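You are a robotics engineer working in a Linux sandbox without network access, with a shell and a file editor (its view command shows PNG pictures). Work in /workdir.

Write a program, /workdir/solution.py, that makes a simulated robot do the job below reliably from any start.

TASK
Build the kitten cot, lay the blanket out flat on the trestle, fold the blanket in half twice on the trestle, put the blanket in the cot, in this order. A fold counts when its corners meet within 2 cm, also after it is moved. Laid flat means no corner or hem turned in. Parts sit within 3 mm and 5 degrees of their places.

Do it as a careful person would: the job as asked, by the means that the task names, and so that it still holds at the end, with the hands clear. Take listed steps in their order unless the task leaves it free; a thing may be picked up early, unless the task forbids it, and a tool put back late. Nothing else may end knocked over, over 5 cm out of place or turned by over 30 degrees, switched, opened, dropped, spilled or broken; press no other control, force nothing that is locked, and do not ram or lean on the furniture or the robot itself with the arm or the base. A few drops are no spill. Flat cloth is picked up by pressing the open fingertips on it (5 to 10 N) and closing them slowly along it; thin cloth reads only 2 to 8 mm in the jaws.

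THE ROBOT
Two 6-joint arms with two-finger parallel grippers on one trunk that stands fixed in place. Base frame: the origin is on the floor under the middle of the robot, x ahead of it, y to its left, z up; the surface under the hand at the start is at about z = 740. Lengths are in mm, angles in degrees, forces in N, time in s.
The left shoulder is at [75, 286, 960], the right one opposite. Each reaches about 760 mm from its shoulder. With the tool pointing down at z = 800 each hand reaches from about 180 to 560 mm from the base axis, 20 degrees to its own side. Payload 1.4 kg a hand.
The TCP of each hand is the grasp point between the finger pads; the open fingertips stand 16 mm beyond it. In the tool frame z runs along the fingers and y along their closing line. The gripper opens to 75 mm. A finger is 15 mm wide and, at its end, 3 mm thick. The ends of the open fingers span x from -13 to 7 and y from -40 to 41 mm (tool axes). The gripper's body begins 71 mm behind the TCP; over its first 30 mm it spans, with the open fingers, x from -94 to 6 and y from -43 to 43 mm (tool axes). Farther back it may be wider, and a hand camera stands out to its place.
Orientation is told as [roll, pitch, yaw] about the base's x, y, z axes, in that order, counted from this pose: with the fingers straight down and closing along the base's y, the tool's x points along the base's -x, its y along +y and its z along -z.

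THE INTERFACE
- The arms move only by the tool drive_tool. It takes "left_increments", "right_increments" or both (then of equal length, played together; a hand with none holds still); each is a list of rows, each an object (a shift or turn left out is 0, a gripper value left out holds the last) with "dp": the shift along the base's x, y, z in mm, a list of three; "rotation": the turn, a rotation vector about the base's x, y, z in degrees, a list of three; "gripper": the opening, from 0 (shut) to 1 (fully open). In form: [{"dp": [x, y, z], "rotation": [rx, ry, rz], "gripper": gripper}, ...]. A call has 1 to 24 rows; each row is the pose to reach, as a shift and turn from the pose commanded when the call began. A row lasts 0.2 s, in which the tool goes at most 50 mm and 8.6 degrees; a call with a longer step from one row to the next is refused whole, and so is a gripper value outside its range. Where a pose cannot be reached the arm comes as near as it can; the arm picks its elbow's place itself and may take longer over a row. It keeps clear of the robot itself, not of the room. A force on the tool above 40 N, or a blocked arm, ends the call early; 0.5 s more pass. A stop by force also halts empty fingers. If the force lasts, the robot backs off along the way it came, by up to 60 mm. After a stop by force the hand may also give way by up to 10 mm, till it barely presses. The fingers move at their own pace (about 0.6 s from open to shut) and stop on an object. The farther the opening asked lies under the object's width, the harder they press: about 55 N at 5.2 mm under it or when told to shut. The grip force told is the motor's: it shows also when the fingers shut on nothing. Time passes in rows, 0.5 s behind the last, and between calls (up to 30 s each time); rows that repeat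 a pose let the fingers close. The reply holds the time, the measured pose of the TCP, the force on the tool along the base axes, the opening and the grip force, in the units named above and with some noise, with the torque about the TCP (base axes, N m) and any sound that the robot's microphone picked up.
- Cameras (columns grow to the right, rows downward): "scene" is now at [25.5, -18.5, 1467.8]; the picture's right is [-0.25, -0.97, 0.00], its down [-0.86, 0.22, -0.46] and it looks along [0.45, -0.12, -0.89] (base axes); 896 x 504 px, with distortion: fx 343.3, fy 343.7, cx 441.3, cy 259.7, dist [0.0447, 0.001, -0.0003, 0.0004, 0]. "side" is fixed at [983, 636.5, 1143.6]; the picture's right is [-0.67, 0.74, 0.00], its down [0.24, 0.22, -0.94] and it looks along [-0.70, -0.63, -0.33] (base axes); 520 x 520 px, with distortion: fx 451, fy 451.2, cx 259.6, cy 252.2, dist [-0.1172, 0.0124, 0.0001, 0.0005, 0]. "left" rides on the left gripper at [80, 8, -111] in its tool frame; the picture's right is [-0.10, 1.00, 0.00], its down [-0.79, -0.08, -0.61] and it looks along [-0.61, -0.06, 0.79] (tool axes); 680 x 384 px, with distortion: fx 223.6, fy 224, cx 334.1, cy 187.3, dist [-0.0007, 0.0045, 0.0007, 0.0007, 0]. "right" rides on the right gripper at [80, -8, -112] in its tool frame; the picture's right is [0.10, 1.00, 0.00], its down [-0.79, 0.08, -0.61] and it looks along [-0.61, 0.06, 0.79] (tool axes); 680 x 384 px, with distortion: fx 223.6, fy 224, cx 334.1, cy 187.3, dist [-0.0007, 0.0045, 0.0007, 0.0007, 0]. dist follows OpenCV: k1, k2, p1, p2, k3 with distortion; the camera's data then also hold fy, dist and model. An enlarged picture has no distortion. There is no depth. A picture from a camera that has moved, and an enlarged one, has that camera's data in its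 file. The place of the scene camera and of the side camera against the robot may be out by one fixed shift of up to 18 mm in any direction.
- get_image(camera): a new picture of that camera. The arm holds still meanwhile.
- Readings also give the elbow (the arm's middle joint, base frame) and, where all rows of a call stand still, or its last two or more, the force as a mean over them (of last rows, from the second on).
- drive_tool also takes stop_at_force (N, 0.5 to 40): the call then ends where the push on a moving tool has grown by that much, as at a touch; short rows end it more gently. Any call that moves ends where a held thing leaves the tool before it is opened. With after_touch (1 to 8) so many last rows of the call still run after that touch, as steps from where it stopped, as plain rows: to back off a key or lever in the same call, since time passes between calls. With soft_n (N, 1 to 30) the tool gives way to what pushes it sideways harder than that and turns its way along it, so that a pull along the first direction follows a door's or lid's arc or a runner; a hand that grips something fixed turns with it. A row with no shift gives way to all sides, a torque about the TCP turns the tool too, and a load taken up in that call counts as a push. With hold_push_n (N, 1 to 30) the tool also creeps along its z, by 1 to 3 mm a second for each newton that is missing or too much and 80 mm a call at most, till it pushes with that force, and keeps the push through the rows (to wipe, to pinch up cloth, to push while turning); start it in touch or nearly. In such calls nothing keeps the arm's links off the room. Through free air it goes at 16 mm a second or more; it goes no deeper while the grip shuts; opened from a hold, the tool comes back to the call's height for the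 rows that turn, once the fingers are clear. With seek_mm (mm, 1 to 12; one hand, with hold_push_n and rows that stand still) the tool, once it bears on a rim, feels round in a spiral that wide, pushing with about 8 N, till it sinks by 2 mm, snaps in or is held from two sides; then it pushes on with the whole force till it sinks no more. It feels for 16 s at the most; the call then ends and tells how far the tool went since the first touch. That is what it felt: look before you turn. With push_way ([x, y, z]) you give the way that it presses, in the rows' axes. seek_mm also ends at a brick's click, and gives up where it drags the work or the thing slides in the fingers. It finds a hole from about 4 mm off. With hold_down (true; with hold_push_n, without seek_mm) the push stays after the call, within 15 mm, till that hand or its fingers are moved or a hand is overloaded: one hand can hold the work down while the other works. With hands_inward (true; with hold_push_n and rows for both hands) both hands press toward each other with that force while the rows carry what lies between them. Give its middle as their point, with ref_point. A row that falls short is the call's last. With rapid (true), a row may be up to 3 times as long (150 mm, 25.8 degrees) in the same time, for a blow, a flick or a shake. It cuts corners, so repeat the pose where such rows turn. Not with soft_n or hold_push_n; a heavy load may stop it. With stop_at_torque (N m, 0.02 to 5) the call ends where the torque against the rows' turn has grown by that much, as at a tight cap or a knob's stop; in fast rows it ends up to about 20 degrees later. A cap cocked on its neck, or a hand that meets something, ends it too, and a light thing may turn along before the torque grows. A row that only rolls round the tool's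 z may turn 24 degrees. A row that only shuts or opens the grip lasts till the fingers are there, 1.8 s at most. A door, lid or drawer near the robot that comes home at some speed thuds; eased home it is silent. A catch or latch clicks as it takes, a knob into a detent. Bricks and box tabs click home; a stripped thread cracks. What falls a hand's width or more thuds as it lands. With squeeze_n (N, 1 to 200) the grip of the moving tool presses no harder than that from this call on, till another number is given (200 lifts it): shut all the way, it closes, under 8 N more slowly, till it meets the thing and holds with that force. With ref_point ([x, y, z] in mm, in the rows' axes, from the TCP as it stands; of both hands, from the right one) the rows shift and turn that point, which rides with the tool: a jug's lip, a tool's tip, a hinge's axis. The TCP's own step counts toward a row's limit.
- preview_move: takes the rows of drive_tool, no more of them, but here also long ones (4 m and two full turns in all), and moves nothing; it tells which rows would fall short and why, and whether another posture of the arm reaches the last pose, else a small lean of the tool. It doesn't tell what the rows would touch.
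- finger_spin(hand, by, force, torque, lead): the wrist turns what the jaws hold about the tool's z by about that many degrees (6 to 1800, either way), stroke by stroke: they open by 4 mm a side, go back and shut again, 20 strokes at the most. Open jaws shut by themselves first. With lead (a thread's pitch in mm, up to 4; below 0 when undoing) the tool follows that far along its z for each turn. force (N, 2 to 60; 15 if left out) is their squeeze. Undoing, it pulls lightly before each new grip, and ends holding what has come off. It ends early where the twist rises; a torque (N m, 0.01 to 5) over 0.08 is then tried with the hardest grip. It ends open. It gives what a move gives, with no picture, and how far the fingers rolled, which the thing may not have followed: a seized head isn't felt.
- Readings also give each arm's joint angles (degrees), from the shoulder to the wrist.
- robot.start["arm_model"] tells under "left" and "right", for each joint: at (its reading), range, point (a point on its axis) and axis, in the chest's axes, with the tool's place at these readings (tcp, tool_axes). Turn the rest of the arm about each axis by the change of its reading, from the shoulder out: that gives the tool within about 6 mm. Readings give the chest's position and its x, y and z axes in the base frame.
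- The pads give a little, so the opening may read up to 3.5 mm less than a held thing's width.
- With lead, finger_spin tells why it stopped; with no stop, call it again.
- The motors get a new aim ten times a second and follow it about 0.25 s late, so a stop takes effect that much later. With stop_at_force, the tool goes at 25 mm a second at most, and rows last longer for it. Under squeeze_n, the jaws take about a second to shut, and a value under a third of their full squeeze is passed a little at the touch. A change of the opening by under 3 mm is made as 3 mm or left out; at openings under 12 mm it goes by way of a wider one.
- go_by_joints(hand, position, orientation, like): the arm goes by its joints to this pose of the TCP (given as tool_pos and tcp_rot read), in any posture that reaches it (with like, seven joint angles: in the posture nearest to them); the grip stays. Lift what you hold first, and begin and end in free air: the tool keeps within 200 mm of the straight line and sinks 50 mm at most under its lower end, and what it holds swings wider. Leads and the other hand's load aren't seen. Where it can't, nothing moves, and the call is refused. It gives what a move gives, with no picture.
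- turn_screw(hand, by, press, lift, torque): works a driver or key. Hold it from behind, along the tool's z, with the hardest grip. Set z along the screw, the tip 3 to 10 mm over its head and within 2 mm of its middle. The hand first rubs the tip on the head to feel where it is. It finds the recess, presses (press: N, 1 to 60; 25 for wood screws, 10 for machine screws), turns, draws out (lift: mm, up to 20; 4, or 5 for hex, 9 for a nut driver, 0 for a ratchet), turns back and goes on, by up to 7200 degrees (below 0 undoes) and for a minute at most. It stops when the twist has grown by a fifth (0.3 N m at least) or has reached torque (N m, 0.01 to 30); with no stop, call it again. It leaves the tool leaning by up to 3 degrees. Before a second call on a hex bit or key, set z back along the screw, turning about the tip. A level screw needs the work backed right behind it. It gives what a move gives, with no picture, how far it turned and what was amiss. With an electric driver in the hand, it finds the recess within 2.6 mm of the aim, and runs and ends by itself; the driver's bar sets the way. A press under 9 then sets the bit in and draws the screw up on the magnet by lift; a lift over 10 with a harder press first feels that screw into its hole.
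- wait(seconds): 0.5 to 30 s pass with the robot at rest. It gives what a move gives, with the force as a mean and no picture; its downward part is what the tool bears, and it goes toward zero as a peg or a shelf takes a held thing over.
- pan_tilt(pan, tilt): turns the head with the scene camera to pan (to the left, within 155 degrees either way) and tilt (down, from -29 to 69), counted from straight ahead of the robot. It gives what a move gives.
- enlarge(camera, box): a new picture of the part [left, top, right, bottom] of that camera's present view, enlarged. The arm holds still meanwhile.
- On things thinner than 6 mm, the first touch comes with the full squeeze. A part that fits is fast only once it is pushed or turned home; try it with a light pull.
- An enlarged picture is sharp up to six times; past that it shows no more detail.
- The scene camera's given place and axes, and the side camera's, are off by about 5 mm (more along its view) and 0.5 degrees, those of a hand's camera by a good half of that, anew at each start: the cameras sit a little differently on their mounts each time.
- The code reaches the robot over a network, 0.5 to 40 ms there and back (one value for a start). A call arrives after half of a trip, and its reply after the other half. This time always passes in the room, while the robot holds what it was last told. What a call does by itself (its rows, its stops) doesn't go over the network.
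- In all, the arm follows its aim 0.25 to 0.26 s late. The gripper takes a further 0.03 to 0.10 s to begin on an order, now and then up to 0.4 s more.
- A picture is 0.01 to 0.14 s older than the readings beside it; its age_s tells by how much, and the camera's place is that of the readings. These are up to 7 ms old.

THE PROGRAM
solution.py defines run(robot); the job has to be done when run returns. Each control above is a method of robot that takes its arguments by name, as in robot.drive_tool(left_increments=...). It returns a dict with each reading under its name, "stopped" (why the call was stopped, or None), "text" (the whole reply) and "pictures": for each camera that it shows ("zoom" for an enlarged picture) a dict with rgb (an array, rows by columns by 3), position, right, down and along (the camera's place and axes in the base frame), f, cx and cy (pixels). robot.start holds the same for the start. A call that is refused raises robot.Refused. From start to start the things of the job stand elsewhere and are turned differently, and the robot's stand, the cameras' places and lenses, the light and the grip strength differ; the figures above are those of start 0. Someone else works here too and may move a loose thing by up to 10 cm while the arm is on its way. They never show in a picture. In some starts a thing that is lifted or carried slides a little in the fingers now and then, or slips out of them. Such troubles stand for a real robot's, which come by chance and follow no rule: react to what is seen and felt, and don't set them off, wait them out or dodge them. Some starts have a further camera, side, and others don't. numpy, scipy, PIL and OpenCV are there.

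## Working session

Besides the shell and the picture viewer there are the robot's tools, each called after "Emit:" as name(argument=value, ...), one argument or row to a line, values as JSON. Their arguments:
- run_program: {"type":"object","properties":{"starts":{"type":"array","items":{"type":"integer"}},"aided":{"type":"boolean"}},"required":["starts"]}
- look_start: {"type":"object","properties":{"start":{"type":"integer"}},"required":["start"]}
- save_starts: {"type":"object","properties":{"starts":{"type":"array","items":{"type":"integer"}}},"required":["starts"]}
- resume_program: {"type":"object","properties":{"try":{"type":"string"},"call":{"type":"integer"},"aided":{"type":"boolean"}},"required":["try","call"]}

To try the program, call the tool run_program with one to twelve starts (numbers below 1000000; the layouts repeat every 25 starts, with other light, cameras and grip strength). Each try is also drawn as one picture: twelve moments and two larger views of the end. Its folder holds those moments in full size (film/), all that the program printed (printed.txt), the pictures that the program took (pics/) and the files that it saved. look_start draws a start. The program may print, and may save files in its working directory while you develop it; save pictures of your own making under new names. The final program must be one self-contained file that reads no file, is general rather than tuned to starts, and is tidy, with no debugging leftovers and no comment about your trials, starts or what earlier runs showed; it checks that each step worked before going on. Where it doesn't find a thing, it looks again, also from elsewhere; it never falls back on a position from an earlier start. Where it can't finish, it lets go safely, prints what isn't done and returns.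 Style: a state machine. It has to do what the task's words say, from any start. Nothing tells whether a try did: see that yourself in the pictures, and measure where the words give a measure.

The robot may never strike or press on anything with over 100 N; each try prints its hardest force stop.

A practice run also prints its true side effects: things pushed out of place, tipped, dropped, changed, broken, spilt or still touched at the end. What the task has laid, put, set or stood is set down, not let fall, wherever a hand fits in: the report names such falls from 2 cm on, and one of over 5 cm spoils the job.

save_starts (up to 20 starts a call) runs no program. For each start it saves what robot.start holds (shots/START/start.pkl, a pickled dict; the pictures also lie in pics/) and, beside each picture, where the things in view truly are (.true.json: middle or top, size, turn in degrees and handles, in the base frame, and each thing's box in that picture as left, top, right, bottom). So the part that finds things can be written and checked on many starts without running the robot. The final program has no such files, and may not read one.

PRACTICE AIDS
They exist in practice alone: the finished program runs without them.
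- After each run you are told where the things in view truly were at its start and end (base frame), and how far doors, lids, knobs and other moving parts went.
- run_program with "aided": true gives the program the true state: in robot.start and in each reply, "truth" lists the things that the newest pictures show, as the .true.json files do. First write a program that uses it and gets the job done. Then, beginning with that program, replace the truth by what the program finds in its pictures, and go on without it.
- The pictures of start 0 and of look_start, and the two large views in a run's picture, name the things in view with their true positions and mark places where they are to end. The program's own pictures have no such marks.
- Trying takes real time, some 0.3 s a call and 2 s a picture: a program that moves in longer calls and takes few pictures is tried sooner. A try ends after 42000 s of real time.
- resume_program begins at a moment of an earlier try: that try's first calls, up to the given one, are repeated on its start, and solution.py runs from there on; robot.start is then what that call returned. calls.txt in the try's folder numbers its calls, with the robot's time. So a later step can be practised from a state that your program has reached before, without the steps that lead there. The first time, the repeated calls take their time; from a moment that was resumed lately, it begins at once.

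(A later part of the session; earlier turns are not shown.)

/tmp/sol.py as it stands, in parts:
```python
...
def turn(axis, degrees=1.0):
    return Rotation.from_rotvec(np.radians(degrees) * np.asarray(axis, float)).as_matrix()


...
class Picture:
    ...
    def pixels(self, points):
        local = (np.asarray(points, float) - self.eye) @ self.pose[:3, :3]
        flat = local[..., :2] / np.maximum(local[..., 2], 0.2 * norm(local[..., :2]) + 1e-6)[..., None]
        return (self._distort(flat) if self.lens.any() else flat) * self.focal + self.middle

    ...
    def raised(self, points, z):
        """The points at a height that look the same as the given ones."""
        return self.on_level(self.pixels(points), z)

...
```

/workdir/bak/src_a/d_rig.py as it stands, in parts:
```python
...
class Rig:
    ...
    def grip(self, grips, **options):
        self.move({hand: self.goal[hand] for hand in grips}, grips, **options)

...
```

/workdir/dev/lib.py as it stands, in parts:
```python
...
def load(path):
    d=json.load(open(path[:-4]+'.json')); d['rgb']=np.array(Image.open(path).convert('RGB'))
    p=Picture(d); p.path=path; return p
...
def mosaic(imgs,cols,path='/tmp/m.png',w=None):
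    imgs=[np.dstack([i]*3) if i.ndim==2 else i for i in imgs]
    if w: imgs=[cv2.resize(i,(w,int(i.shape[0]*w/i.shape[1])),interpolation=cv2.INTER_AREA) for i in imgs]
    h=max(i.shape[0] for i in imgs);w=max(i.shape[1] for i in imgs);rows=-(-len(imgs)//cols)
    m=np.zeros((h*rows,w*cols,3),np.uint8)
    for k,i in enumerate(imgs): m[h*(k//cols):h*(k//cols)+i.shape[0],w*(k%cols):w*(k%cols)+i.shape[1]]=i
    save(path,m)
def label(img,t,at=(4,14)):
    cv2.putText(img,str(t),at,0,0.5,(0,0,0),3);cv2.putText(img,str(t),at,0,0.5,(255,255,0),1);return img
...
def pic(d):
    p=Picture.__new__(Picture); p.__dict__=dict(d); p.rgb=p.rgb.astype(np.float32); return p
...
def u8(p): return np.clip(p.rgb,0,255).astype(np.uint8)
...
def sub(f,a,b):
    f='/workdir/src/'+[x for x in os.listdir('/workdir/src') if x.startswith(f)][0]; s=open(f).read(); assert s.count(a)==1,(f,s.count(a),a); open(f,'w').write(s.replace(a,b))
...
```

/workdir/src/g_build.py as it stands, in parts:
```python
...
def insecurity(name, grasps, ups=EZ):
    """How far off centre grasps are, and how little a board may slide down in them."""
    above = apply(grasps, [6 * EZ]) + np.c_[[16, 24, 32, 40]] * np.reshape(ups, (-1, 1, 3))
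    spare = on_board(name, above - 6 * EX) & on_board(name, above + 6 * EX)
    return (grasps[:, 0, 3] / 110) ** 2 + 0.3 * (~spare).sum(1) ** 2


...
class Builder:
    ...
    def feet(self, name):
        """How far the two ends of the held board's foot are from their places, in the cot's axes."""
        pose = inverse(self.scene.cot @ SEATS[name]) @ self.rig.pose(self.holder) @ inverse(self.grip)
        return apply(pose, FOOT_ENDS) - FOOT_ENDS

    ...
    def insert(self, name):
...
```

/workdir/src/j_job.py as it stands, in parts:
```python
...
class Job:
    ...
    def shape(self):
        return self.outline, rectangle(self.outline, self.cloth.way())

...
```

```bash
cd /workdir && grep -v "checkpoint" runs/127_start223/log.txt | grep -E "board head|view|state|lookout|TROUBLE" | cut -c1-170 | sed -n 12,46p; echo; grep -v "checkpoint" runs/127_start209/log.txt | grep -B9 -A3 "TROUBLE stopped" | cut -c1-200
```

```text
[77 t=127.0 r=165] board headboard 0.79 [-0.6 -0.3  0.5] [0.2 0.1 0. ] ERR [-1.4 -1.1 -0.3] 0.17 d007_board.jpg
[78 t=127.0 r=167] state [ 0.9 -1.2 36.2 -1.2 -0.4 69.4] TRUE [-8.   0.  52.5] 0.00 8 
[81 t=128.5 r=170] view 0.92 [4.9 1.2 3.7] [ 0.3 -0.4  0.1] 
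[81 t=128.5 r=171] board headboard 0.80 [-0.4  0.6  0.4] [ 0.1 -0.1  0.1] ERR [-0.5 -0.6  0.3] 0.20 d008_board.jpg
[86 t=134.2 r=182] view 0.94 [4.8 1.1 3.9] [ 0.2 -0.4  0. ] 
[86 t=134.2 r=184] board headboard 0.79 [-3.8  0.2 -0.2] [-0.4 -0.2  0.1] ERR [-1.4 -1.   0.3] -0.21 d009_board.jpg
[87 t=134.2 r=185] state [-1.3 -1.1 34.8 -1.3 -2.1 38.8] TRUE [-1.   1.  36.5] 0.00 1 
[93 t=139.1 r=194] view 0.89 [4.7 1.1 2.5] [0.5 0.1 0.3] 
[93 t=139.1 r=195] board headboard 0.74 [-1.2 -0.7  2.5] [-0.1 -0.6 -0.5] ERR [-3.6 -1.3  2.7] -0.25 d010_board.jpg
[93 t=139.1 r=195] lookout 4.79 [-434.2 -281.9  248.8] 65.09 -12.15 
[96 t=141.6 r=200] view 0.91 [2.5 3.7 5.7] [ 0.7 -0.1  0.7] 
[96 t=141.6 r=201] board headboard 0.70 [2.8 0.3 1.5] [-0.7  0.5  0.4] ERR [1.9 0.5 1.7] 0.68 d011_board.jpg
[97 t=141.6 r=203] board headboard 0.33 [7.  0.1 0.7] [ 0.1 -0.  -0.2] ERR [ 5.4 -0.7  1. ] 0.03 d012_board.jpg
TROUBLE the headboard does not go into the posts [('insert_board', 110), ('insert', 481)]
[102 t=147.8 r=212] lookout 4.76 [-417.4 -369.   211. ] 50.13 -7.45 
[105 t=151.3 r=218] view 0.83 [4.5 4.9 3.9] [0.7 0.1 0.4] 
[105 t=151.3 r=219] board headboard 0.71 [ 1.3 -0.1 -1.5] [ 0.6  0.1 -0.2] ERR [-0.8 -0.4  0.1] -0.11 d013_board.jpg
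[105 t=151.3 r=220] lookout 4.58 [-395.9 -296.7  189.1] 53.46 -8.22 
[108 t=155.0 r=226] view 0.65 [2.2 1.7 4.8] [ 0.3 -0.2  0.6] 
[108 t=155.0 r=226] board headboard 0.70 [ 2.8  1.3 -3.2] [ 0.5  0.4 -0.1] ERR [ 1.   1.2 -1.6] -0.07 d014_board.jpg
[109 t=155.0 r=228] board headboard 0.57 [ 2.4  0.5 -3.1] [-0.   0.7 -0.2] ERR [ 1.  -0.  -1.5] -0.17 d015_board.jpg
[110 t=155.0 r=229] state [ 0.2 -0.1 91.5  0.1 -0.8 84.6] TRUE [ 1.   0.  89.5] 0.00 1 
[113 t=157.3 r=233] view 0.65 [2.3 2.3 4.7] [ 0.2 -0.3  0.6] 
[113 t=157.3 r=233] board headboard 0.81 [ 2.2 -0.9  1.3] [ 0.3 -0.2 -0.2] ERR [-0.1  0.3 -1. ] -0.10 d016_board.jpg
[117 t=162.5 r=242] view 0.69 [2.6 2.7 3.7] [ 0.4 -0.   0.7] 
[117 t=162.5 r=242] board headboard 0.79 [-0.4 -0.8  0.9] [ 0.2 -0.   0. ] ERR [-1.1 -0.7 -0.5] -0.03 d017_board.jpg
[118 t=162.5 r=244] state [ 0.8 -1.3 34.5 -1.1 -1.4 66.5] TRUE [-8.  -1.  50.5] 0.00 7 
[121 t=164.0 r=246] view 0.68 [2.4 2.3 3.9] [ 0.4 -0.   0.7] 
[121 t=164.0 r=247] board headboard 0.80 [-0.1  0.1  0. ] [ 0.  -0.1  0. ] ERR [-0.9 -0.3  0.3] 0.07 d018_board.jpg
[126 t=169.5 r=258] view 0.68 [2.9 2.7 3.3] [0.5 0.1 0.8] 
[126 t=169.5 r=258] board headboard 0.72 [-3.   1.2 -1.1] [-0.  -0.1  0.3] ERR [-0.9 -1.1  0.6] -0.23 d019_board.jpg
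[126 t=169.5 r=259] lookout 4.86 [-458.6 -336.6  246.5] 61.49 -6.90 
[129 t=172.2 r=263] view 0.94 [2.6 4.4 7.2] [ 0.4 -0.2  0.7] 
[129 t=172.2 r=264] board headboard 0.79 [-3.7  1.2 -0.3] [-0.1 -0.   0.2] ERR [-1.4 -1.   1. ] -0.27 d020_board.jpg
[130 t=172.2 r=266] state [-1.5 -0.6 31.9 -1.5 -1.8 35.1] TRUE [-1.   1.  32.5] 0.00 1 

[126 t=183.6 r=283] state [ 5.   2.  33.6  5.  -1.6 32.1] TRUE [ 0.1  1.  33. ] 0.00 1 
[131 t=189.4 r=291] cot [ 409.2 -566.5  740. ] -83.66 0.95 
[133 t=189.4 r=293] view 0.92 [8.1 0.5 4.6] [-0.9  0.   0.3] 
[133 t=189.4 r=293] board footboard 0.95 [-4.4 -0.1  2.6] [-0.  -0.3 -0. ] ERR [-0.5  0.8  1.3] -0.31 d023_board.jpg
[134 t=189.4 r=294] state [ 0.4  1.8  7.1  0.3  0.4 13.4] TRUE [0.  0.1 9. ] 0.00 2 
   # 138 drive_tool 194.0 ['stopped in row 2 (right hand): the force on the tool passed its limit at 42 N (the readings are from after the stop); the commanded pose is now the measured one']
[139 t=194.7 r=302] stand left True (np.float64(0.17320508075686147), np.float64(0.10000000000000857)) 
[140 t=195.4 r=303] stand right True (np.float64(0.33166247903548685), np.float64(0.1000000000000014)) 
Could not slide the boards into the cot's posts: stopped in row 2 (right hand): the force on the tool passed its limit at 42 N (the readings are from after the stop); the commanded pose is now the mea
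TROUBLE stopped in row 2 (right hand): the force on the tool passed its limit at 42 N (the readings are from after the stop); the commanded pose is now the me [('insert_board', 110), ('insert', 480), 
[142 t=198.4 r=307] STATE PASS_BOARD 
[142 t=198.4 r=307] STATE INSERT_BOARD 
[144 t=199.1 r=309] cot [ 409.3 -566.4  740. ] -83.67 0.95 
```

```bash
cd /workdir && cat > /tmp/e.py <<'EOF'
import sys; sys.path.insert(0,'/workdir/dev')
from lib import sub,cut
sub('e','0.74 if lookout','0.68 if lookout')
sub('g','''if self.feet(name)[:, 2].max() > 4:''','''if self.feet(name)[:, 2].mean() > 2.5:''')
sub('g','''max(1) / 30) ** 2
        i, j''','''max(1) / 30) ** 2
        else:
            ends = np.minimum(ends, 11 + insecurity(name, grasps))
        i, j''')
sub('g','''        """The best way to pass a board on: its cost, the giver's grip, the board's pose and the taker's grip."""
''','''        """The best way to pass a board on: its cost, the giver's grip, the board's pose and the taker's grip.

        A grip with which the taker can't seat the board costs the further passes that it calls for.
        """
''')
EOF
python3 /tmp/e.py; cat dev/off_job.py | head -30; cat src/i_fold.py
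```

```text
import sys; sys.path.insert(0,'/workdir/dev')
from lib import *
import lib
from lib import _Old
Outline.follow=lambda s,o,p,g:g
lib.trace=lambda *a,**k:a[0]=='peer' and print(' ',*a); _s=lib.sample; lib.sample=lambda i,p:_s(i,p)*(sys._getframe(1).f_code.co_name!="tuck_in")
_pp=lib.plan_paths
def pp(rig,st,*a):
    r=_pp(rig,st,*a); print('  plan',len(min(st.values(),key=len)),round(r[0],1),*[(h[0],r[2][h],tip(p[-1]).astype(int).tolist(),p[-1][:3,2].round(1).tolist(),[int(wrap(heading(q[:3,1])+180*r[2][h]-x.closing)) for q,x in zip(p,st[h])],solve_arm(h,p)[0][:,5].astype(int).tolist()) for h,p in r[1].items()]); return r
lib.plan_paths=pp
setq(eval(os.environ.get("SET","{}")))
for s in sys.argv[3:]:
  d=f'runs/{sys.argv[1]}_start{s}'; T=open(d+'/log.txt').read()
  for name in sys.argv[2].split(','):
    call=re.search(r'STATE '+name+r'.*',T); call=re.findall(r'checkpoint (\d+)',T[:call.start()])[-1]
    g,j,st=_Old(open(f'{d}/cp{call}.pkl','rb')).load(); print(s,st.name,call)
    r=Ideal(); r.P=dict(g.sent); g.robot=r; c=j.cloth; c.pinning=False; o=j.outline=Outline(j.outline.picture,j.scene.on_table); c.look=lambda *a:o; g.close_up=lambda *a:o.picture; t=time.time()
    try:
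        if name=='DRAW_COT_NEAR':
            if os.environ.get('B'): j.scene.seated=list(BOARDS); j.scene.expect_cot(j.scene.cot)
            j.folder.peer('right',Transfer(*j.shape()).corner,np.array((.6,-.6,0)))
            tr=Transfer(*j.shape()); e=tr.slide(); print('  over',e,j.scene.room(o.points+e).min()); norm(e)>15 and j.folder.draw_near(tr); o.points=o.points+e; j.scene.expect_blanket(o.points); j.scene.find_cot=lambda:0; j.builder.steer_cot=lambda goal,t:j.scene.expect_cot(goal); j.draw_cot_near(); tr=Transfer(*j.shape())
            print('  cot',j.scene.cot[:2,3],heading(j.scene.cot[:3,1]),tr.strain(j.scene.cot),tr.length,tr.holds,tr.corner); k=apply(j.scene.cot,j.folder.tuck_in(tr))+(57,-37,40); j.scene.expect_blanket(apply(j.scene.cot,COT_RIM)); j.folder.peer('right',k,np.array((.45,-.25,0)))
        else: getattr(j,name.lower())()
    except Trouble as e: print(e,[(t.name,t.lineno) for t in traceback.extract_tb(e.__traceback__)[1:]])


# ---------------------------------------------------------------- folding

Q = dict(deep=43, lead={1: (-13, -11, 0), -1: (7, -13, 0)}, lead2={1: (8, 2, 0), -1: (-6, -15, 0)}, ldepth=55, rslant=20, inset=18, splay=45, nod=30, short=26, drag=20, low=22, aside=3, gap=36, tilt=30, stroke=15)


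def rectangle(outline, way):
    """Where the four sides of an outline meet, counter-clockwise from the near right as seen along a heading."""
    points = outline.points[:, :2]
    box = cv2.boxPoints(cv2.minAreaRect(points.astype(np.float32))).astype(float)
    box = np.array([box[np.argmax(unit(box - box.mean(0)) @ toward(way + angle)[:2])] for angle in (-135, -45, 45, 135)])

    def side(start, end, across):
        run, inset = (points - start) @ unit(end - start), (points - start) @ unit(across - start)
        near = points[(inset < 50) & (run > 35) & (run < 120)]
        if len(near) < 10:
            raise Trouble("the blanket doesn't lie as a rectangle")
        x, y, *point = cv2.fitLine(near.astype(np.float32), cv2.DIST_HUBER, 0, 0.01, 0.01).ravel()
        return -y, x, np.dot((-y, x), point)

    lines = np.array([(side(corner, before, after), side(corner, after, before))
                      for before, corner, after in zip(np.roll(box, 1, 0), box, np.roll(box, -1, 0))])
    return np.array([at_height(np.linalg.solve(pair[:, :2], pair[:, 2]), TABLE_Z) for pair in lines])


def misfit(outline, way, size):
    """By how many mm an outline's sides miss a size, and by how many it strays from sharp corners and fair sides."""
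    if abs(outline.area / np.prod(size) - 1) < 0.2:
        with contextlib.suppress(Trouble):
            corners = rectangle(outline, way)
            sides = np.roll(corners, -1, 0) - corners
            dents = np.abs(np.cross(unit(sides), outline.points[:, None] - corners)[..., 2]).min(1)
            gaps = norm((outline.points[:, None] - corners)[..., :2]).min(0)
            trace("misfit", norm(sides), dents.max(), gaps)
            return np.abs(norm(sides) - np.tile(size, 2)).max(), max(dents.max() / 2, gaps.max())
    return np.inf, np.inf


class Fold:
    """The way of the hands that bring one edge of the lying blanket over onto the opposite one.

    corners run counter-clockwise from the right end of the edge that is lifted, as seen along the fold;
    sides tells for each hand whether it takes the left end (1) or the right one (-1).
    On its way up, the edge draws the rest of the blanket after it by a drag. Close to the robot's body it is pinched farther in.
    """

    def __init__(self, outline, corners, sides, layers, drag, body):
        self.outline, self.sides, self.layers, self.drag = outline, sides, layers, drag
        run = corners[[1, 2]].mean(0) - corners[[0, 3]].mean(0)
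        self.way, self.length = heading(run), norm(run)
        self.starts = {hand: corners[(3 + 3 * side) // 2] for hand, side in sides.items()}
        self.ends = {hand: corners[(3 + side) // 2] for hand, side in sides.items()}
        self.flaps, self.nips = {}, {}
        for hand, side in sides.items():
            loose, deeper = layers > 1 and side > 0, max(58 - body.distance(self.starts[hand] + 120 * EZ), 0) * (layers == 1)
            self.flaps[hand] = 19 + 4 * layers + deeper
            self.nips[hand] = corner_nip(self.starts[hand] + deeper * toward(self.way), self.way - 45 * side,
                                         Q["deep"] if loose else 38 + 6 * layers, step=P["step"] * loose).facing(self.way)

    def point(self, hand, corners, run, up):
        """The fingers at a crease gather more cloth, so they come down farther in."""
        inset = Q["inset"] + 22 * (corners is self.ends and self.layers > 1 > self.sides[hand])
        return corners[hand] + turn(EZ, self.way) @ (run, -self.sides[hand] * inset, up)

    def station(self, hand, point, share, **options):
        """The fingers turn from the hanging cloth to the lying one as the share of it that lies grows."""
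        side = self.sides[hand]
        care = (np.array([0.4, 0.15, 0.25]) + 0.5 * (share == 1)) * (1.4 ** side if self.layers > 1 else 1)
        return Station(point, self.way + Q["splay"] * side * share, -Q["nod"] * share, care, sway=-25 * side * (1 - share), **options)

    def tug(self):
        return {hand: [Station(self.point(hand, self.starts, 6, 24), nip.closing, care=(0.6, 0.3, 0.6), margin=4, give=15)]
                for hand, nip in self.nips.items()}

    def lift(self):
        lying, stations = self.length / 2 + 25, {}
        line = self.length - self.drag - lying - 42
        for hand, flap in self.flaps.items():
            free = self.length - flap
            high = np.interp(lying, *trailing(free, np.linspace(0, free - 1, 50)))
            course = [(12 + line / 4, 0.4 * high), (0.6 * line, 0.75 * high), (line, high), (line + 10, free - lying + 35)]
            stations[hand] = [self.station(hand, self.point(hand, self.starts, *stop), 0, give=30) for stop in course]
            stations[hand][-1].shown = np.concatenate([np.linspace(*self.ends.values(), 3) - (self.drag + back) * toward(self.way) for back in (0, 30, 90)])
        return stations

    def descent(self, drag=0.0):
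        stations = {}
        for hand, flap in self.flaps.items():
            free = self.length / 2 - flap
            course = [(*trailing(free, share * free, 0.25), share) for share in (0, 0.15, 0.4, 0.65)] + [(free, 11, 1)]
            stations[hand] = [self.station(hand, self.point(hand, self.ends, run - drag - self.length / 2, up + 6 * self.layers), share,
                                           opening=20, margin=4, give=0) for run, up, share in course]
        return stations

    def course(self):
        return {hand: self.lift()[hand][2:] + row[2::2] for hand, row in self.descent(self.drag).items()}

    def slide(self, hand, outline, drag):
        """How the corner that a hand is to meet has slid."""
        offsets = self.ends[hand] - self.outline.points
        return outline.follow(self.outline, (norm(offsets) < 260) & (offsets @ toward(self.way) < 160), shift(-drag * toward(self.way)))

    def gauge(self, hand, outline, hold):
        """Measures the flap in a hand by how far the taut cloth reaches from it."""
        with contextlib.suppress(Unseen):
            end = apply(self.slide(hand, outline, 18), self.ends[hand])
            flap = (self.ends[hand] - self.starts[hand] - end + hold) @ toward(self.way)
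            self.flaps[hand] += 0.4 * self.layers * (np.clip(flap, 12, 55) - self.flaps[hand])
        trace("flap", hand, self.flaps[hand], flap=(self, hand, outline, hold))

    def aim(self, outline, leads):
        """Follows the corners that are to be met, and gives them; a hidden one is taken to have slid like the other."""
        slides = {}
        for hand in HANDS:
            with contextlib.suppress(Unseen):
                slides[hand] = self.slide(hand, outline, self.drag)
                slides.setdefault(OTHER[hand], slides[hand])
        if not slides:
            raise Unseen("too little of the blanket's hem is in sight")
        self.way += np.mean([heading(slide[:3, 0]) for slide in slides.values()])
        met = {hand: apply(slides[hand], self.ends[hand]) for hand in HANDS}
        self.ends = {hand: met[hand] + turn(EZ, self.way) @ leads[side] for hand, side in self.sides.items()}
        return met


class Transfer:
    """The way of the hands that carry the folded blanket by the ends of its open long edge and lay it across the cot.

    The right hand scoops up the four corners while the left one pins the layers behind them.
    """

    def __init__(self, outline, corners):
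        way, rim = heading(corners[[0, 3]].mean(0) - corners[1:3].mean(0)), outline.picture.raised(outline.points, TABLE_Z + 12)
        low, high = np.percentile(rim @ turn(EZ, way), (5, 95), 0)
        self.start, self.length = frame(turn(EZ, way)) @ shift(low[0], (low[1] + high[1]) / 2, TABLE_Z), high[0] - low[0]
        self.inward, self.slants = way - 45, {"left": 45, "right": -Q["rslant"]}
        self.corner = apex(rim, self.inward)
        right = self.corner + 16 * toward(way - 90)
        self.pin = right + (P["scoop"] + Q["gap"]) * toward(way + self.slants["right"])
        self.nips = {"left": corner_nip(apex(rim, way + 45), way + self.slants["left"], Q["ldepth"], care=(2, 1, 4), step=P["rise"]),
                     "right": corner_nip(right, way + self.slants["right"], P["scoop"], care=(1, 2, 4), step=P["rise"])}
        self.holds = {hand: apply(inverse(self.start), nip.point) for hand, nip in self.nips.items()}
        self.hanging, self.last = self.length - self.holds["right"][0] + 17, (self.holds["right"][0] - Q["short"], Q["low"])

    def slide(self):
        """The slide that brings the four corners within reach of the scoop and leaves room for the cot on their right."""
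        reach = at_height(self.corner - 55 * toward(self.inward) - ARM_BASE["right"], 0)
        wanted = np.maximum(reach, 150 * EY)
        return wanted * min(475 / norm(wanted), 1) - reach

    def bed(self, cot):
        """Where in the cot the held edge is to lie."""
        return min((cot @ frame(turn(EZ, way)) @ shift(10 - self.length / 2, -Q["aside"], COT_FLOOR) for way in (-90, 90)), key=lambda bed: bed[0, 0])

    def strain(self, cot):
        """How far the hands must stretch, huddle up to the body or turn, to lay the blanket in a cot that stands so."""
        bed = self.bed(cot)
        points = apply(bed, [[(run, hold[1], 0) for run in (self.length, 30)] for hold in self.holds.values()])
        reach = norm((points - [[ARM_BASE[hand]] for hand in self.holds])[..., :2])
        return (((np.maximum(reach - 560, 0) / 50) ** 2 + (np.maximum(270 - points[..., 0], 0) / 25) ** 2).sum()
                + ((heading(-bed[:3, 0]) + 12) / 15) ** 2)

    def stations(self, place, course):
        """Near the ground, the fingers turn so that the corners can fall flat from them."""
        way, stations = heading(place[:3, 0]), {hand: [] for hand in HANDS}
        for run, up in course:
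            low = np.clip(1.3 - up / 100, 0, 1)
            left, right = (apply(place, hold + (run - self.holds["right"][0], 0, up)) for hold in self.holds.values())
            options = dict(nod=Q["tilt"] * low, opening=20, margin=2, give=30 * (low == 0))
            stations["left"].append(Station(left + max(28 - up, 0) * EZ, way + self.slants["left"] * low, care=(0.6, 0.2, 0.4), **options))
            stations["right"].append(Station(right, way + self.slants["right"] * low, care=(0.7, 0.4, 0.6), sway=15 * (low - 1), **options))
        return stations

    def peel(self):
        return self.stations(self.start, [(100, 110)])

    def lift(self, cot):
        rise = self.stations(self.start, [(0.6 * self.length, self.hanging - 20), (0.6 * self.length, self.hanging + 110)])
        over = self.stations(self.bed(cot), [(0.6 * self.length, self.hanging + 85), (self.length + Q["drag"], self.hanging + 55)])
        return {hand: rise[hand] + over[hand] for hand in HANDS}

    def descent(self, cot):
        course = [trailing(self.hanging, share * self.hanging) for share in (0.01, 0.2, 0.4, 0.6, 0.75)]
        course = [(self.length + Q["drag"] - run, up) for run, up in course if up > Q["low"] + 10]
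        return self.stations(self.bed(cot), course + [self.last])

    def course(self, cot):
        """The stations that decide how to take hold; the right hand's camera is to be on the outside."""
        stations = {hand: self.lift(cot)[hand][1::2] + self.descent(cot)[hand][2:3] + self.descent(cot)[hand][-1:] for hand in HANDS}
        stations["right"][-1].flips = (0,)
        return stations

    def vacated(self):
        """The patch of the trestle that comes into view as the four corners are lifted off it."""
        patch = block(np.arange(6, 40, 2), np.arange(-30, 31, 2), [3])
        return self.corner + patch[np.abs(patch[:, 1]) < patch[:, 0]] @ turn(EZ, self.inward).T


class Folder:
    """Folds the flat blanket twice and lays it in the cot."""

    def __init__(self, cloth):
        self.cloth, self.rig, self.scene = cloth, cloth.rig, cloth.scene
        self.covered = None

    def peer(self, hand, corner, slant):
        """A close-up of a corner by a hand's camera, from above and so far aside for each mm of height."""
        rig, view = self.rig, self.rig.hand_views[hand]
        turns, heights = attitudes(range(-180, 180, 15), *[range(-72, 73, 12)] * 2)[1], np.arange(140, 330, 30)[:, None]
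        poses = np.array([frame(turns, corner + height * (EZ + slant) - turns @ view.eye) for height in heights])
        pixels = view.pixels((corner - poses[..., None, :3, 3]) @ turns)[..., 0, :]
        costs = (((pixels - (335, 90)) / (140, 25)) ** 2).sum(-1) + heights / 100
        poses, costs = poses[costs < 8], costs[costs < 8]
        costs += strain(rig, hand, poses, self.scene.boxes(), 75, 20) + np.abs(solve_arm(hand, poses)[0] - rig.posture(hand)).max(1) / 100
        if not np.isfinite(costs.min()):
            raise Trouble("the blanket's corners can't be looked at")
        pose = poses[np.argmin(costs)]
        trace("peer", hand, costs.min(), pose[:3, 3], pose[:3, 2])
        self.scene.make_way(hand, [pose])
        rig.travel({hand: pose}, self.scene.boxes(), {hand: 75})
        return rig.close_up(corner + block((-38, 38), (-38, 38), [0]), 0, hand)

    def fold(self, folds, leads):
        """Makes the easiest of some folds; leads tell how far the corners are to land from those that are seen."""
        cloth, rig = self.cloth, self.rig
        fold = min(folds, key=lambda fold: cloth.effort(fold.nips, fold.course())) if folds[1:] else folds[0]
        trace("fold", fold.sides, fold.ends)
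        cloth.take(fold.nips, fold.course())
        cloth.carry(fold.tug(), pace=0.3)
        outline = cloth.look()
        for hand in HANDS:
            fold.gauge(hand, outline, tip(rig.pose(hand)))
        cloth.carry(fold.lift(), pace=0.4)
        self.covered = fold.aim(cloth.look(), leads)["right"]
        cloth.lower(cloth.plan(fold.descent(), cloth.flips)[0],
                    {hand: (1 - side * (fold.layers - 1)) / 2 for hand, side in fold.sides.items()})
        trace("stage", stage=(cloth, fold), keep_at=(self, fold))
        cloth.let_go({hand: 15 * toward(fold.way + 45 * side) for hand, side in fold.sides.items()})

    def fold_once(self, outline, corners):
        """Folds the near half onto the far one, which it first draws within reach of both hands."""
        crease, back = (corners[[0, 3]] + corners[[1, 2]]) / 2, unit(corners[0] - corners[1])
        nearest = np.interp(corners[3, 1], (250, 300), (305, 255))
        drag = max(drag for drag in range(30, 221, 5) if drag == 30 or (self.scene.on_table(crease + drag * back, 45).all()
                                                                        and (crease + drag * back)[:, 0].min() > nearest))
        self.fold([Fold(outline, corners, {"left": 1, "right": -1}, 1, drag, self.scene.body)], Q["lead"])

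    def fold_twice(self, outline, corners):
        """Folds the left half onto the right one, aiming between the corner that was covered and the outline's."""
        axes = turn(EZ, heading(corners[1] - corners[2]))
        rim = (outline.picture.raised(outline.points, TABLE_Z + 6) - corners[1]) @ axes
        seen = corners[1] + axes @ (*rim[norm(rim) < norm(rim).min() + 30, :2].max(0) - (12, 8), 0)
        corners[1] = (seen + (self.covered if norm(self.covered - seen) < 22 else seen)) / 2 + axes @ (6, 4, 0)
        drag = np.clip(-40 - corners[1, 1], 30, LONG / 2 - 15)
        self.fold([Fold(outline, np.roll(corners, 1, 0), {"left": side, "right": -side}, 2, drag, self.scene.body) for side in (1, -1)], Q["lead2"])

    def draw_near(self, transfer):
        """Slides the folded blanket over the trestle; the soft arm trails its command by some way."""
        with self.cloth.pinned("left", transfer.corner + 130 * toward(transfer.inward), transfer.inward):
            self.rig.move({"left": shift(transfer.slide() + 25 * unit(transfer.slide())) @ self.rig.goal["left"]}, pace=0.3)

    def tuck_in(self, transfer):
        """Lays the folded blanket in the cot; tells where in the cot its four corners are."""
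        cloth, rig, cot = self.cloth, self.rig, self.scene.cot
        for hand, flip in cloth.plan(approaches(transfer.nips, transfer.course(cot)))[1].items():
            transfer.nips[hand].flips = (flip,)
        with cloth.pinned("left", transfer.pin, transfer.inward):
            cloth.take({"right": transfer.nips["right"]})
        picture = rig.close_up(transfer.vacated(), 90, "right")
        left_behind = sample(colour_masks(picture)["cloth"].astype(np.float32), picture.pixels(transfer.vacated())).mean()
        trace("taken", left_behind, tuck=cloth, marked=(picture, transfer.vacated()))
        if left_behind > 0.15:
            cloth.carry({"right": transfer.stations(transfer.start, [transfer.last])["right"]}, pace=0.4)
            raise Trouble("a layer of the blanket was left behind")
        cloth.take({"left": transfer.nips["left"]})
        cloth.carry(transfer.peel(), pace=0.4)
        trace("peeled", tuck=cloth)
        cloth.carry(transfer.lift(cot), pace=0.4)
        rig.stay(HANDS, bias=rig.sag(HANDS, 0.7), rows=4)
        trace("over", tuck=cloth, keep_at=(self, transfer))
        return self.lay_in(transfer)

    def lay_in(self, transfer):
        cloth, rig, cot = self.cloth, self.rig, self.scene.cot
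        cloth.carry(transfer.descent(cot), pace=0.4)
        trace("laid", tuck=cloth)
        out = heading(transfer.bed(cot)[:3, 0]) + 180
        cloth.let_go({hand: Q["stroke"] * toward(out + slant) for hand, slant in transfer.slants.items()})
        return apply(inverse(cot) @ transfer.bed(cot), transfer.holds["right"])
```

```bash
cd /workdir && grep -n "peer" dev/lib.py | cut -c1-420; ls runs/*/p[0-9]*.pkl | wc -l; ls runs/*/p[0-9]*.pkl | cut -d/ -f2 | cut -d_ -f1 | uniq -c; cat > dev/pp.py <<'EOF'
import sys; sys.path.insert(0,'/workdir/dev')
from lib import *
# pp.py RUN tag cols width [marks]
ims=[]
for f in sorted(glob.glob(f'runs/{sys.argv[1]}_start*/p[0-9]*.pkl')):
    tag,V,way,T=pickle.load(open(f,'rb'))
    if str(tag)!=sys.argv[2]: continue
    for side,tilt,c,p in V:
        if len(sys.argv)>6 and str(side)!=sys.argv[6]: continue
        p=pic(p); im=np.ascontiguousarray(u8(p.rgb))
        if len(sys.argv)>5 and sys.argv[5]=='1':
            for k,t in enumerate(T):
                x,y=p.pixels(np.array(t,float)).astype(int); cv2.circle(im,(int(x),int(y)),5,[(255,0,0),(0,255,0),(0,0,255),(255,255,0)][k],2)
        ims.append(label(cv2.resize(im,(int(sys.argv[4]),int(sys.argv[4])*im.shape[0]//im.shape[1]),interpolation=cv2.INTER_AREA),f.split('start')[1].split('/')[0]+f' {side} {tilt}'))
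print(len(ims)); mosaic(ims,int(sys.argv[3]))
EOF
python3 - <<'EOF'
import pickle,glob
for f in sorted(glob.glob('/workdir/runs/126_start20*/p[0-9]*.pkl'))[:9]:
    tag,V,way,T=pickle.load(open(f,'rb')); print(f[-18:],tag,[(s,t,p['rgb'].shape) for s,t,c,p in V])
EOF
grep -n "^def mosaic\|^def label\|^def u8\|^def pic" -A4 dev/lib.py | cut -c1-220
```

```text
248:            try: p=fo.peer(h,k,A@(-sd*t[0],t[1],0)); out.append((sd,t,k,{**p.__dict__,'rgb':u8(p)}))
57
     57 126
_start200/p297.pkl 1 [(1, (0.4, 0.4), (385, 680, 3)), (-1, (0.6, 0.6), (385, 680, 3))]
_start200/p327.pkl 2 [(-1, (0.3, 0.3), (385, 680, 3)), (-1, (0.6, 0.6), (385, 680, 3))]
_start200/p343.pkl 2 [(-1, (0.3, 0.3), (385, 680, 3)), (-1, (0, 0.6), (385, 680, 3)), (-1, (0.6, 0.6), (385, 680, 3))]
_start200/p402.pkl COT [(-1, (0, 0.1), (385, 680, 3)), (-1, (0, 0.45), (385, 680, 3)), (-1, (0.25, 0.45), (385, 680, 3))]
_start200/p508.pkl 1 [(1, (0.4, 0.4), (385, 680, 3)), (-1, (0.6, 0.6), (385, 680, 3))]
_start200/p539.pkl 2 [(-1, (0.3, 0.3), (385, 680, 3)), (-1, (0.6, 0.6), (385, 680, 3))]
_start200/p555.pkl 2 [(-1, (0.3, 0.3), (385, 680, 3)), (-1, (0, 0.6), (385, 680, 3)), (-1, (0.6, 0.6), (385, 680, 3))]
_start200/p612.pkl COT [(-1, (0, 0.1), (385, 680, 3)), (-1, (0, 0.45), (385, 680, 3)), (-1, (0.25, 0.45), (385, 680, 3))]
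_start201/p285.pkl 1 [(1, (0.4, 0.4), (385, 680, 3)), (-1, (0.6, 0.6), (385, 680, 3))]
10:def mosaic(imgs,cols,path='/tmp/m.png',w=None):
11-    imgs=[np.dstack([i]*3) if i.ndim==2 else i for i in imgs]
12-    if w: imgs=[cv2.resize(i,(w,int(i.shape[0]*w/i.shape[1])),interpolation=cv2.INTER_AREA) for i in imgs]
13-    h=max(i.shape[0] for i in imgs);w=max(i.shape[1] for i in imgs);rows=-(-len(imgs)//cols)
14-    m=np.zeros((h*rows,w*cols,3),np.uint8)
--
17:def label(img,t,at=(4,14)):
18-    cv2.putText(img,str(t),at,0,0.5,(0,0,0),3);cv2.putText(img,str(t),at,0,0.5,(255,255,0),1);return img
19-def truth(s):
20-    d={}
21-    for s2 in (s%25,s%25+25):
--
50:def pic(d):
51-    p=Picture.__new__(Picture); p.__dict__=dict(d); p.rgb=p.rgb.astype(np.float32); return p
52-def draw(p,parts,pose,img=None,col=(255,255,0),covers=()):
53-    img=u8(p) if img is None else img
54-    for u in outline(p,parts,pose,covers)[1]: cv2.circle(img,tuple((u*16).astype(int)),12,col,-1,cv2.LINE_AA,4)
--
57:def u8(p): return np.clip(p.rgb,0,255).astype(np.uint8)
58-SPY=[None]; _k=[0]
59-def fmt(x):
60-    if isinstance(x,(float,np.floating)): return f'{x:.2f}'
61-    return str(x)
```

```bash
cd /workdir && sed -n 238,262p dev/lib.py | cut -c1-330; cat > dev/pp.py <<'EOF'
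import sys; sys.path.insert(0,'/workdir/dev')
from lib import *
# pp.py RUN tag cols width marks filter max
def peers(run,want):
    for f in sorted(glob.glob(f'/workdir/runs/{run}_start*/p[0-9]*.pkl')):
        tag,V,way,T=pickle.load(open(f,'rb'))
        if str(tag)==want:
            for side,tilt,c,p in V: yield f.split('start')[1][:-4],side,tilt,c,pic(p),way,np.array(T,float)
COL=[(255,0,0),(0,255,0),(0,0,255),(255,255,0)]
if __name__=='__main__':
    ims=[]
    for n,side,tilt,c,p,way,T in peers(*sys.argv[1:3]):
        if not eval(sys.argv[6]): continue
        im=np.ascontiguousarray(u8(p))
        if sys.argv[5]=='1':
            for k,t in enumerate(T):
                x,y=p.pixels(t).astype(int); cv2.circle(im,(int(x),int(y)),5,COL[k],2)
        ims.append(label(cv2.resize(im[:,100:580],(int(sys.argv[4]),int(sys.argv[4])*385//480),interpolation=cv2.INTER_AREA),f'{n} {side} {tilt}'))
    print(len(ims)); mosaic(ims[:int(sys.argv[7])],int(sys.argv[3]))
EOF
rm -f /tmp/m.png; python3 dev/pp.py 126 COT 5 360 1 "tilt[1]>0.3" 25
```

```text
    u=unit(R[1]+R[0]-R[2]-R[3]); A=np.array([u,np.cross(EZ,u),EZ]).T; rel=lambda i,j:((C[c.ids[i]]-at_height(C[c.ids[j]],740))@A).round().astype(int).tolist()
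    if tag=='FLAT': c.ids=[int(np.argmin(norm(C-r))) for r in R]; D=(C[c.ids]-R)[:,:2]; c.off=np.r_[np.median(D,0),0]; log('FOLD0',sides,norm(D-np.median(D,0)).astype(int),C[c.ids,2].astype(int)-740,SPY[0].T['blanket']['lies_open']); return R
    if tag=='1': log('FOLD1',sides,'A',rel(3,2),'B',rel(0,1))
    else: log('FOLD'+tag,sides,rel(0,1),rel(3,1),rel(2,1),'max',int(max(norm((a-b)[:2]) for a in C for b in C)))
    ps=[c.rig.close_up(R[k]+block((-75,45),(-60,60),[10])+(0,15*s,0),0) for k,s in ((1,1),(2,-1))[:1+(tag=='1')]] if tag!='COT' else [c.rig.close_up(C.mean(0)+block((-60,60),(-60,60),[0]),0)]
    pickle.dump((tag,[{**p.__dict__,'rgb':u8(p)} for p in [o.picture]+ps],R,C[c.ids]),open(f'z{SPY[0].n:03d}.pkl','wb')); trace('zoom',img=np.concatenate([cv2.resize(u8(p),(500,500),interpolation=cv2.INTER_AREA) for p in ps],1))
    if FOLDER[0]:
        fo=FOLDER[0]; z0=TABLE_Z+COT_FLOOR*(tag=='COT'); rim=o.picture.raised(o.points,z0+(6 if tag=='1' else 18)); w=heading(A[:,1]); out=[]
        for h,sd,t in {'1':[('left',1,(.4,.4)),('right',-1,(.6,.6))],'2':[('right',-1,t) for t in((.3,.3),(0,.6),(.6,.6))],'COT':[('right',-1,t) for t in((0,.1),(0,.45),(.25,.45))]}[tag]:
            k=at_height(apex(rim,w+180+45*sd),z0+(5 if tag=='1' else 12))
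            try: p=fo.peer(h,k,A@(-sd*t[0],t[1],0)); out.append((sd,t,k,{**p.__dict__,'rgb':u8(p)}))
            except Trouble as e: why(e)
        pickle.dump((tag,out,w,C[c.ids]),open(f'p{SPY[0].n:03d}.pkl','wb'))
    return R
FOLDER=[None]
def whole(robot,first='FETCH_BOARD'):
    g,sc=prepared(robot); j=Job(robot); j.rig,j.scene,j.homes=g,sc,dict(cot=sc.cot,rack=sc.rack,leaflet=sc.leaflet); j.builder,j.cloth=Builder(g,sc),Cloth(g,sc); j.spreader,j.folder=Spreader(j.cloth),Folder(j.cloth)
    if first=='MAKE_ROOM': no_build()
    j.run(State[first]); return j
def again(robot,run,call):
    g,j,st=restore(robot,f'/workdir/runs/{run}_start{start_no()}/cp{call}.pkl'); j.begun[st]-=1; return j,st
class _Old(pickle.Unpickler):
    def find_class(s,m,n): return (lambda v:next(x for x in State if x.task==v[0])) if n=='State' else super().find_class(m,n)
def again(robot,run,call):
    d=f'/workdir/runs/{run}_start{start_no()}'; g,j,st=_Old(open(f'{d}/cp{call}.pkl','rb')).load(); g.robot=robot; robot.t=g.reading['t']; robot.n=call; open('start.pkl','wb').write(open(d+'/start.pkl','rb').read())
28
```

View /tmp/m.png

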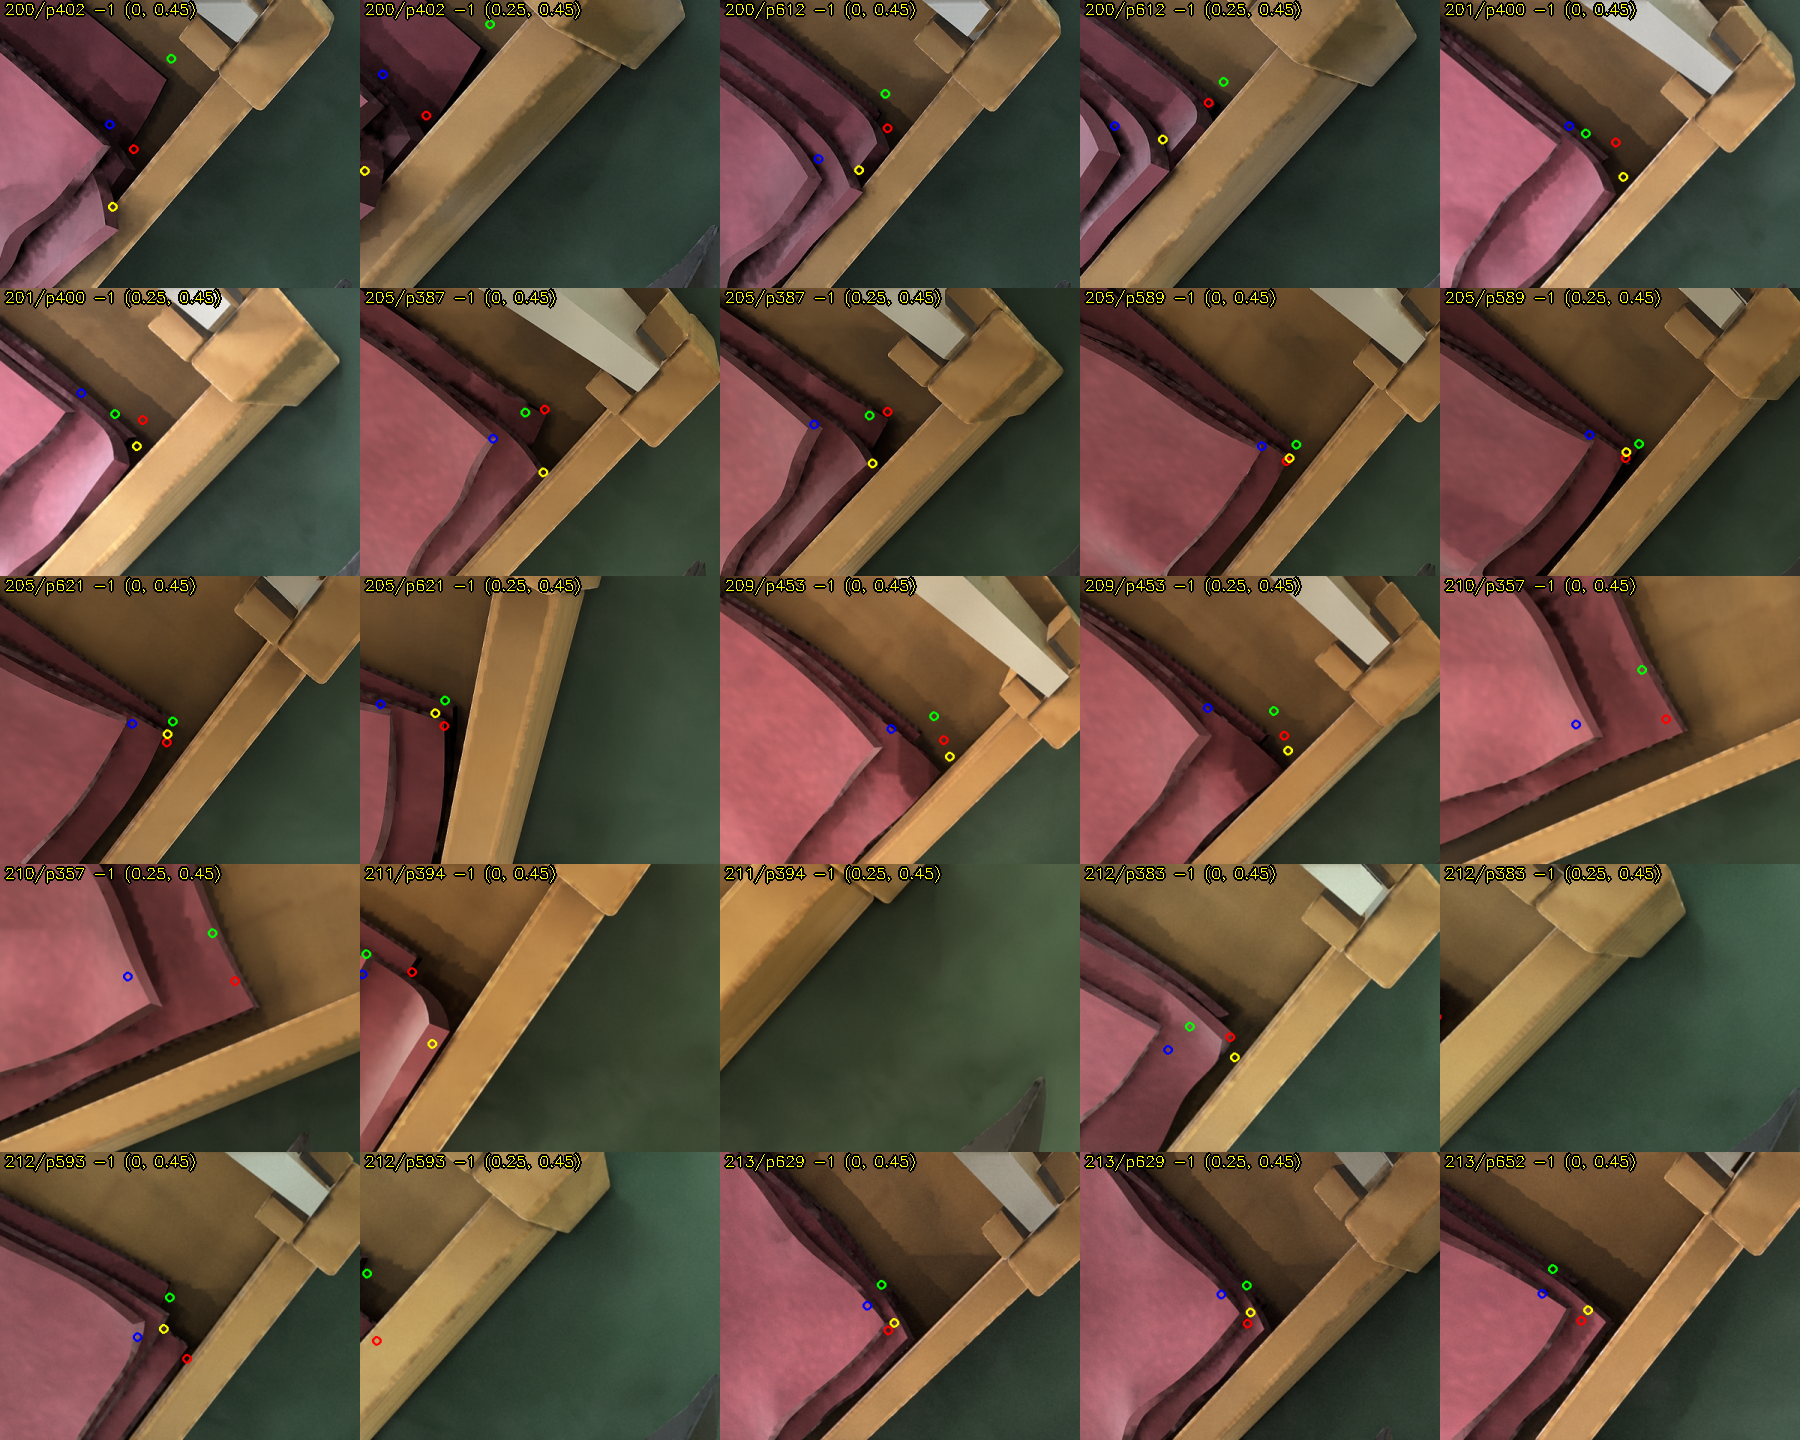

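```bash
cd /workdir && cat > dev/rect.py <<'EOF'
import sys; sys.path.insert(0,'/workdir/dev')
from pp import *
def rectify(p,c,way,side,half=36,res=4):
    A=turn(EZ,way); g=np.arange(-half*res,half*res)/res
    # image x: along way (outward), image y up: other outward direction
    X,Y=np.meshgrid(g,-g); pts=c+X[...,None]*A[:,0]+Y[...,None]*A[:,1]*side
    px=p.pixels(pts.reshape(-1,3)).reshape(len(g),len(g),2).astype(np.float32)
    return cv2.remap(p.rgb,px[...,0],px[...,1],cv2.INTER_LINEAR)
def torect(p,c,way,side,t,half=36,res=4):
    q=(p.raised(np.array([t]),c[2])[0]-c)@turn(EZ,way); return np.array([(q[0]+half)*res,(half-side*q[1])*res])
if __name__=='__main__':
    ims=[]
    for n,side,tilt,c,p,way,T in peers(*sys.argv[1:3]):
        if not eval(sys.argv[4]): continue
        im=rectify(p,c,way,side); im=np.ascontiguousarray(np.clip(255*(im/255)**0.55,0,255).astype(np.uint8))
        for k,t in enumerate(T):
            x,y=torect(p,c,way,side,t); cv2.circle(im,(int(x),int(y)),3,COL[k],1)
        ims.append(label(im,f'{n} {side} {tilt}'))
    print(len(ims)); mosaic(ims[:int(sys.argv[5])],int(sys.argv[3]))
EOF
rm -f /tmp/m.png; python3 dev/rect.py 126 2 6 "tilt[0]>0.1" 30
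```

```text
50
```

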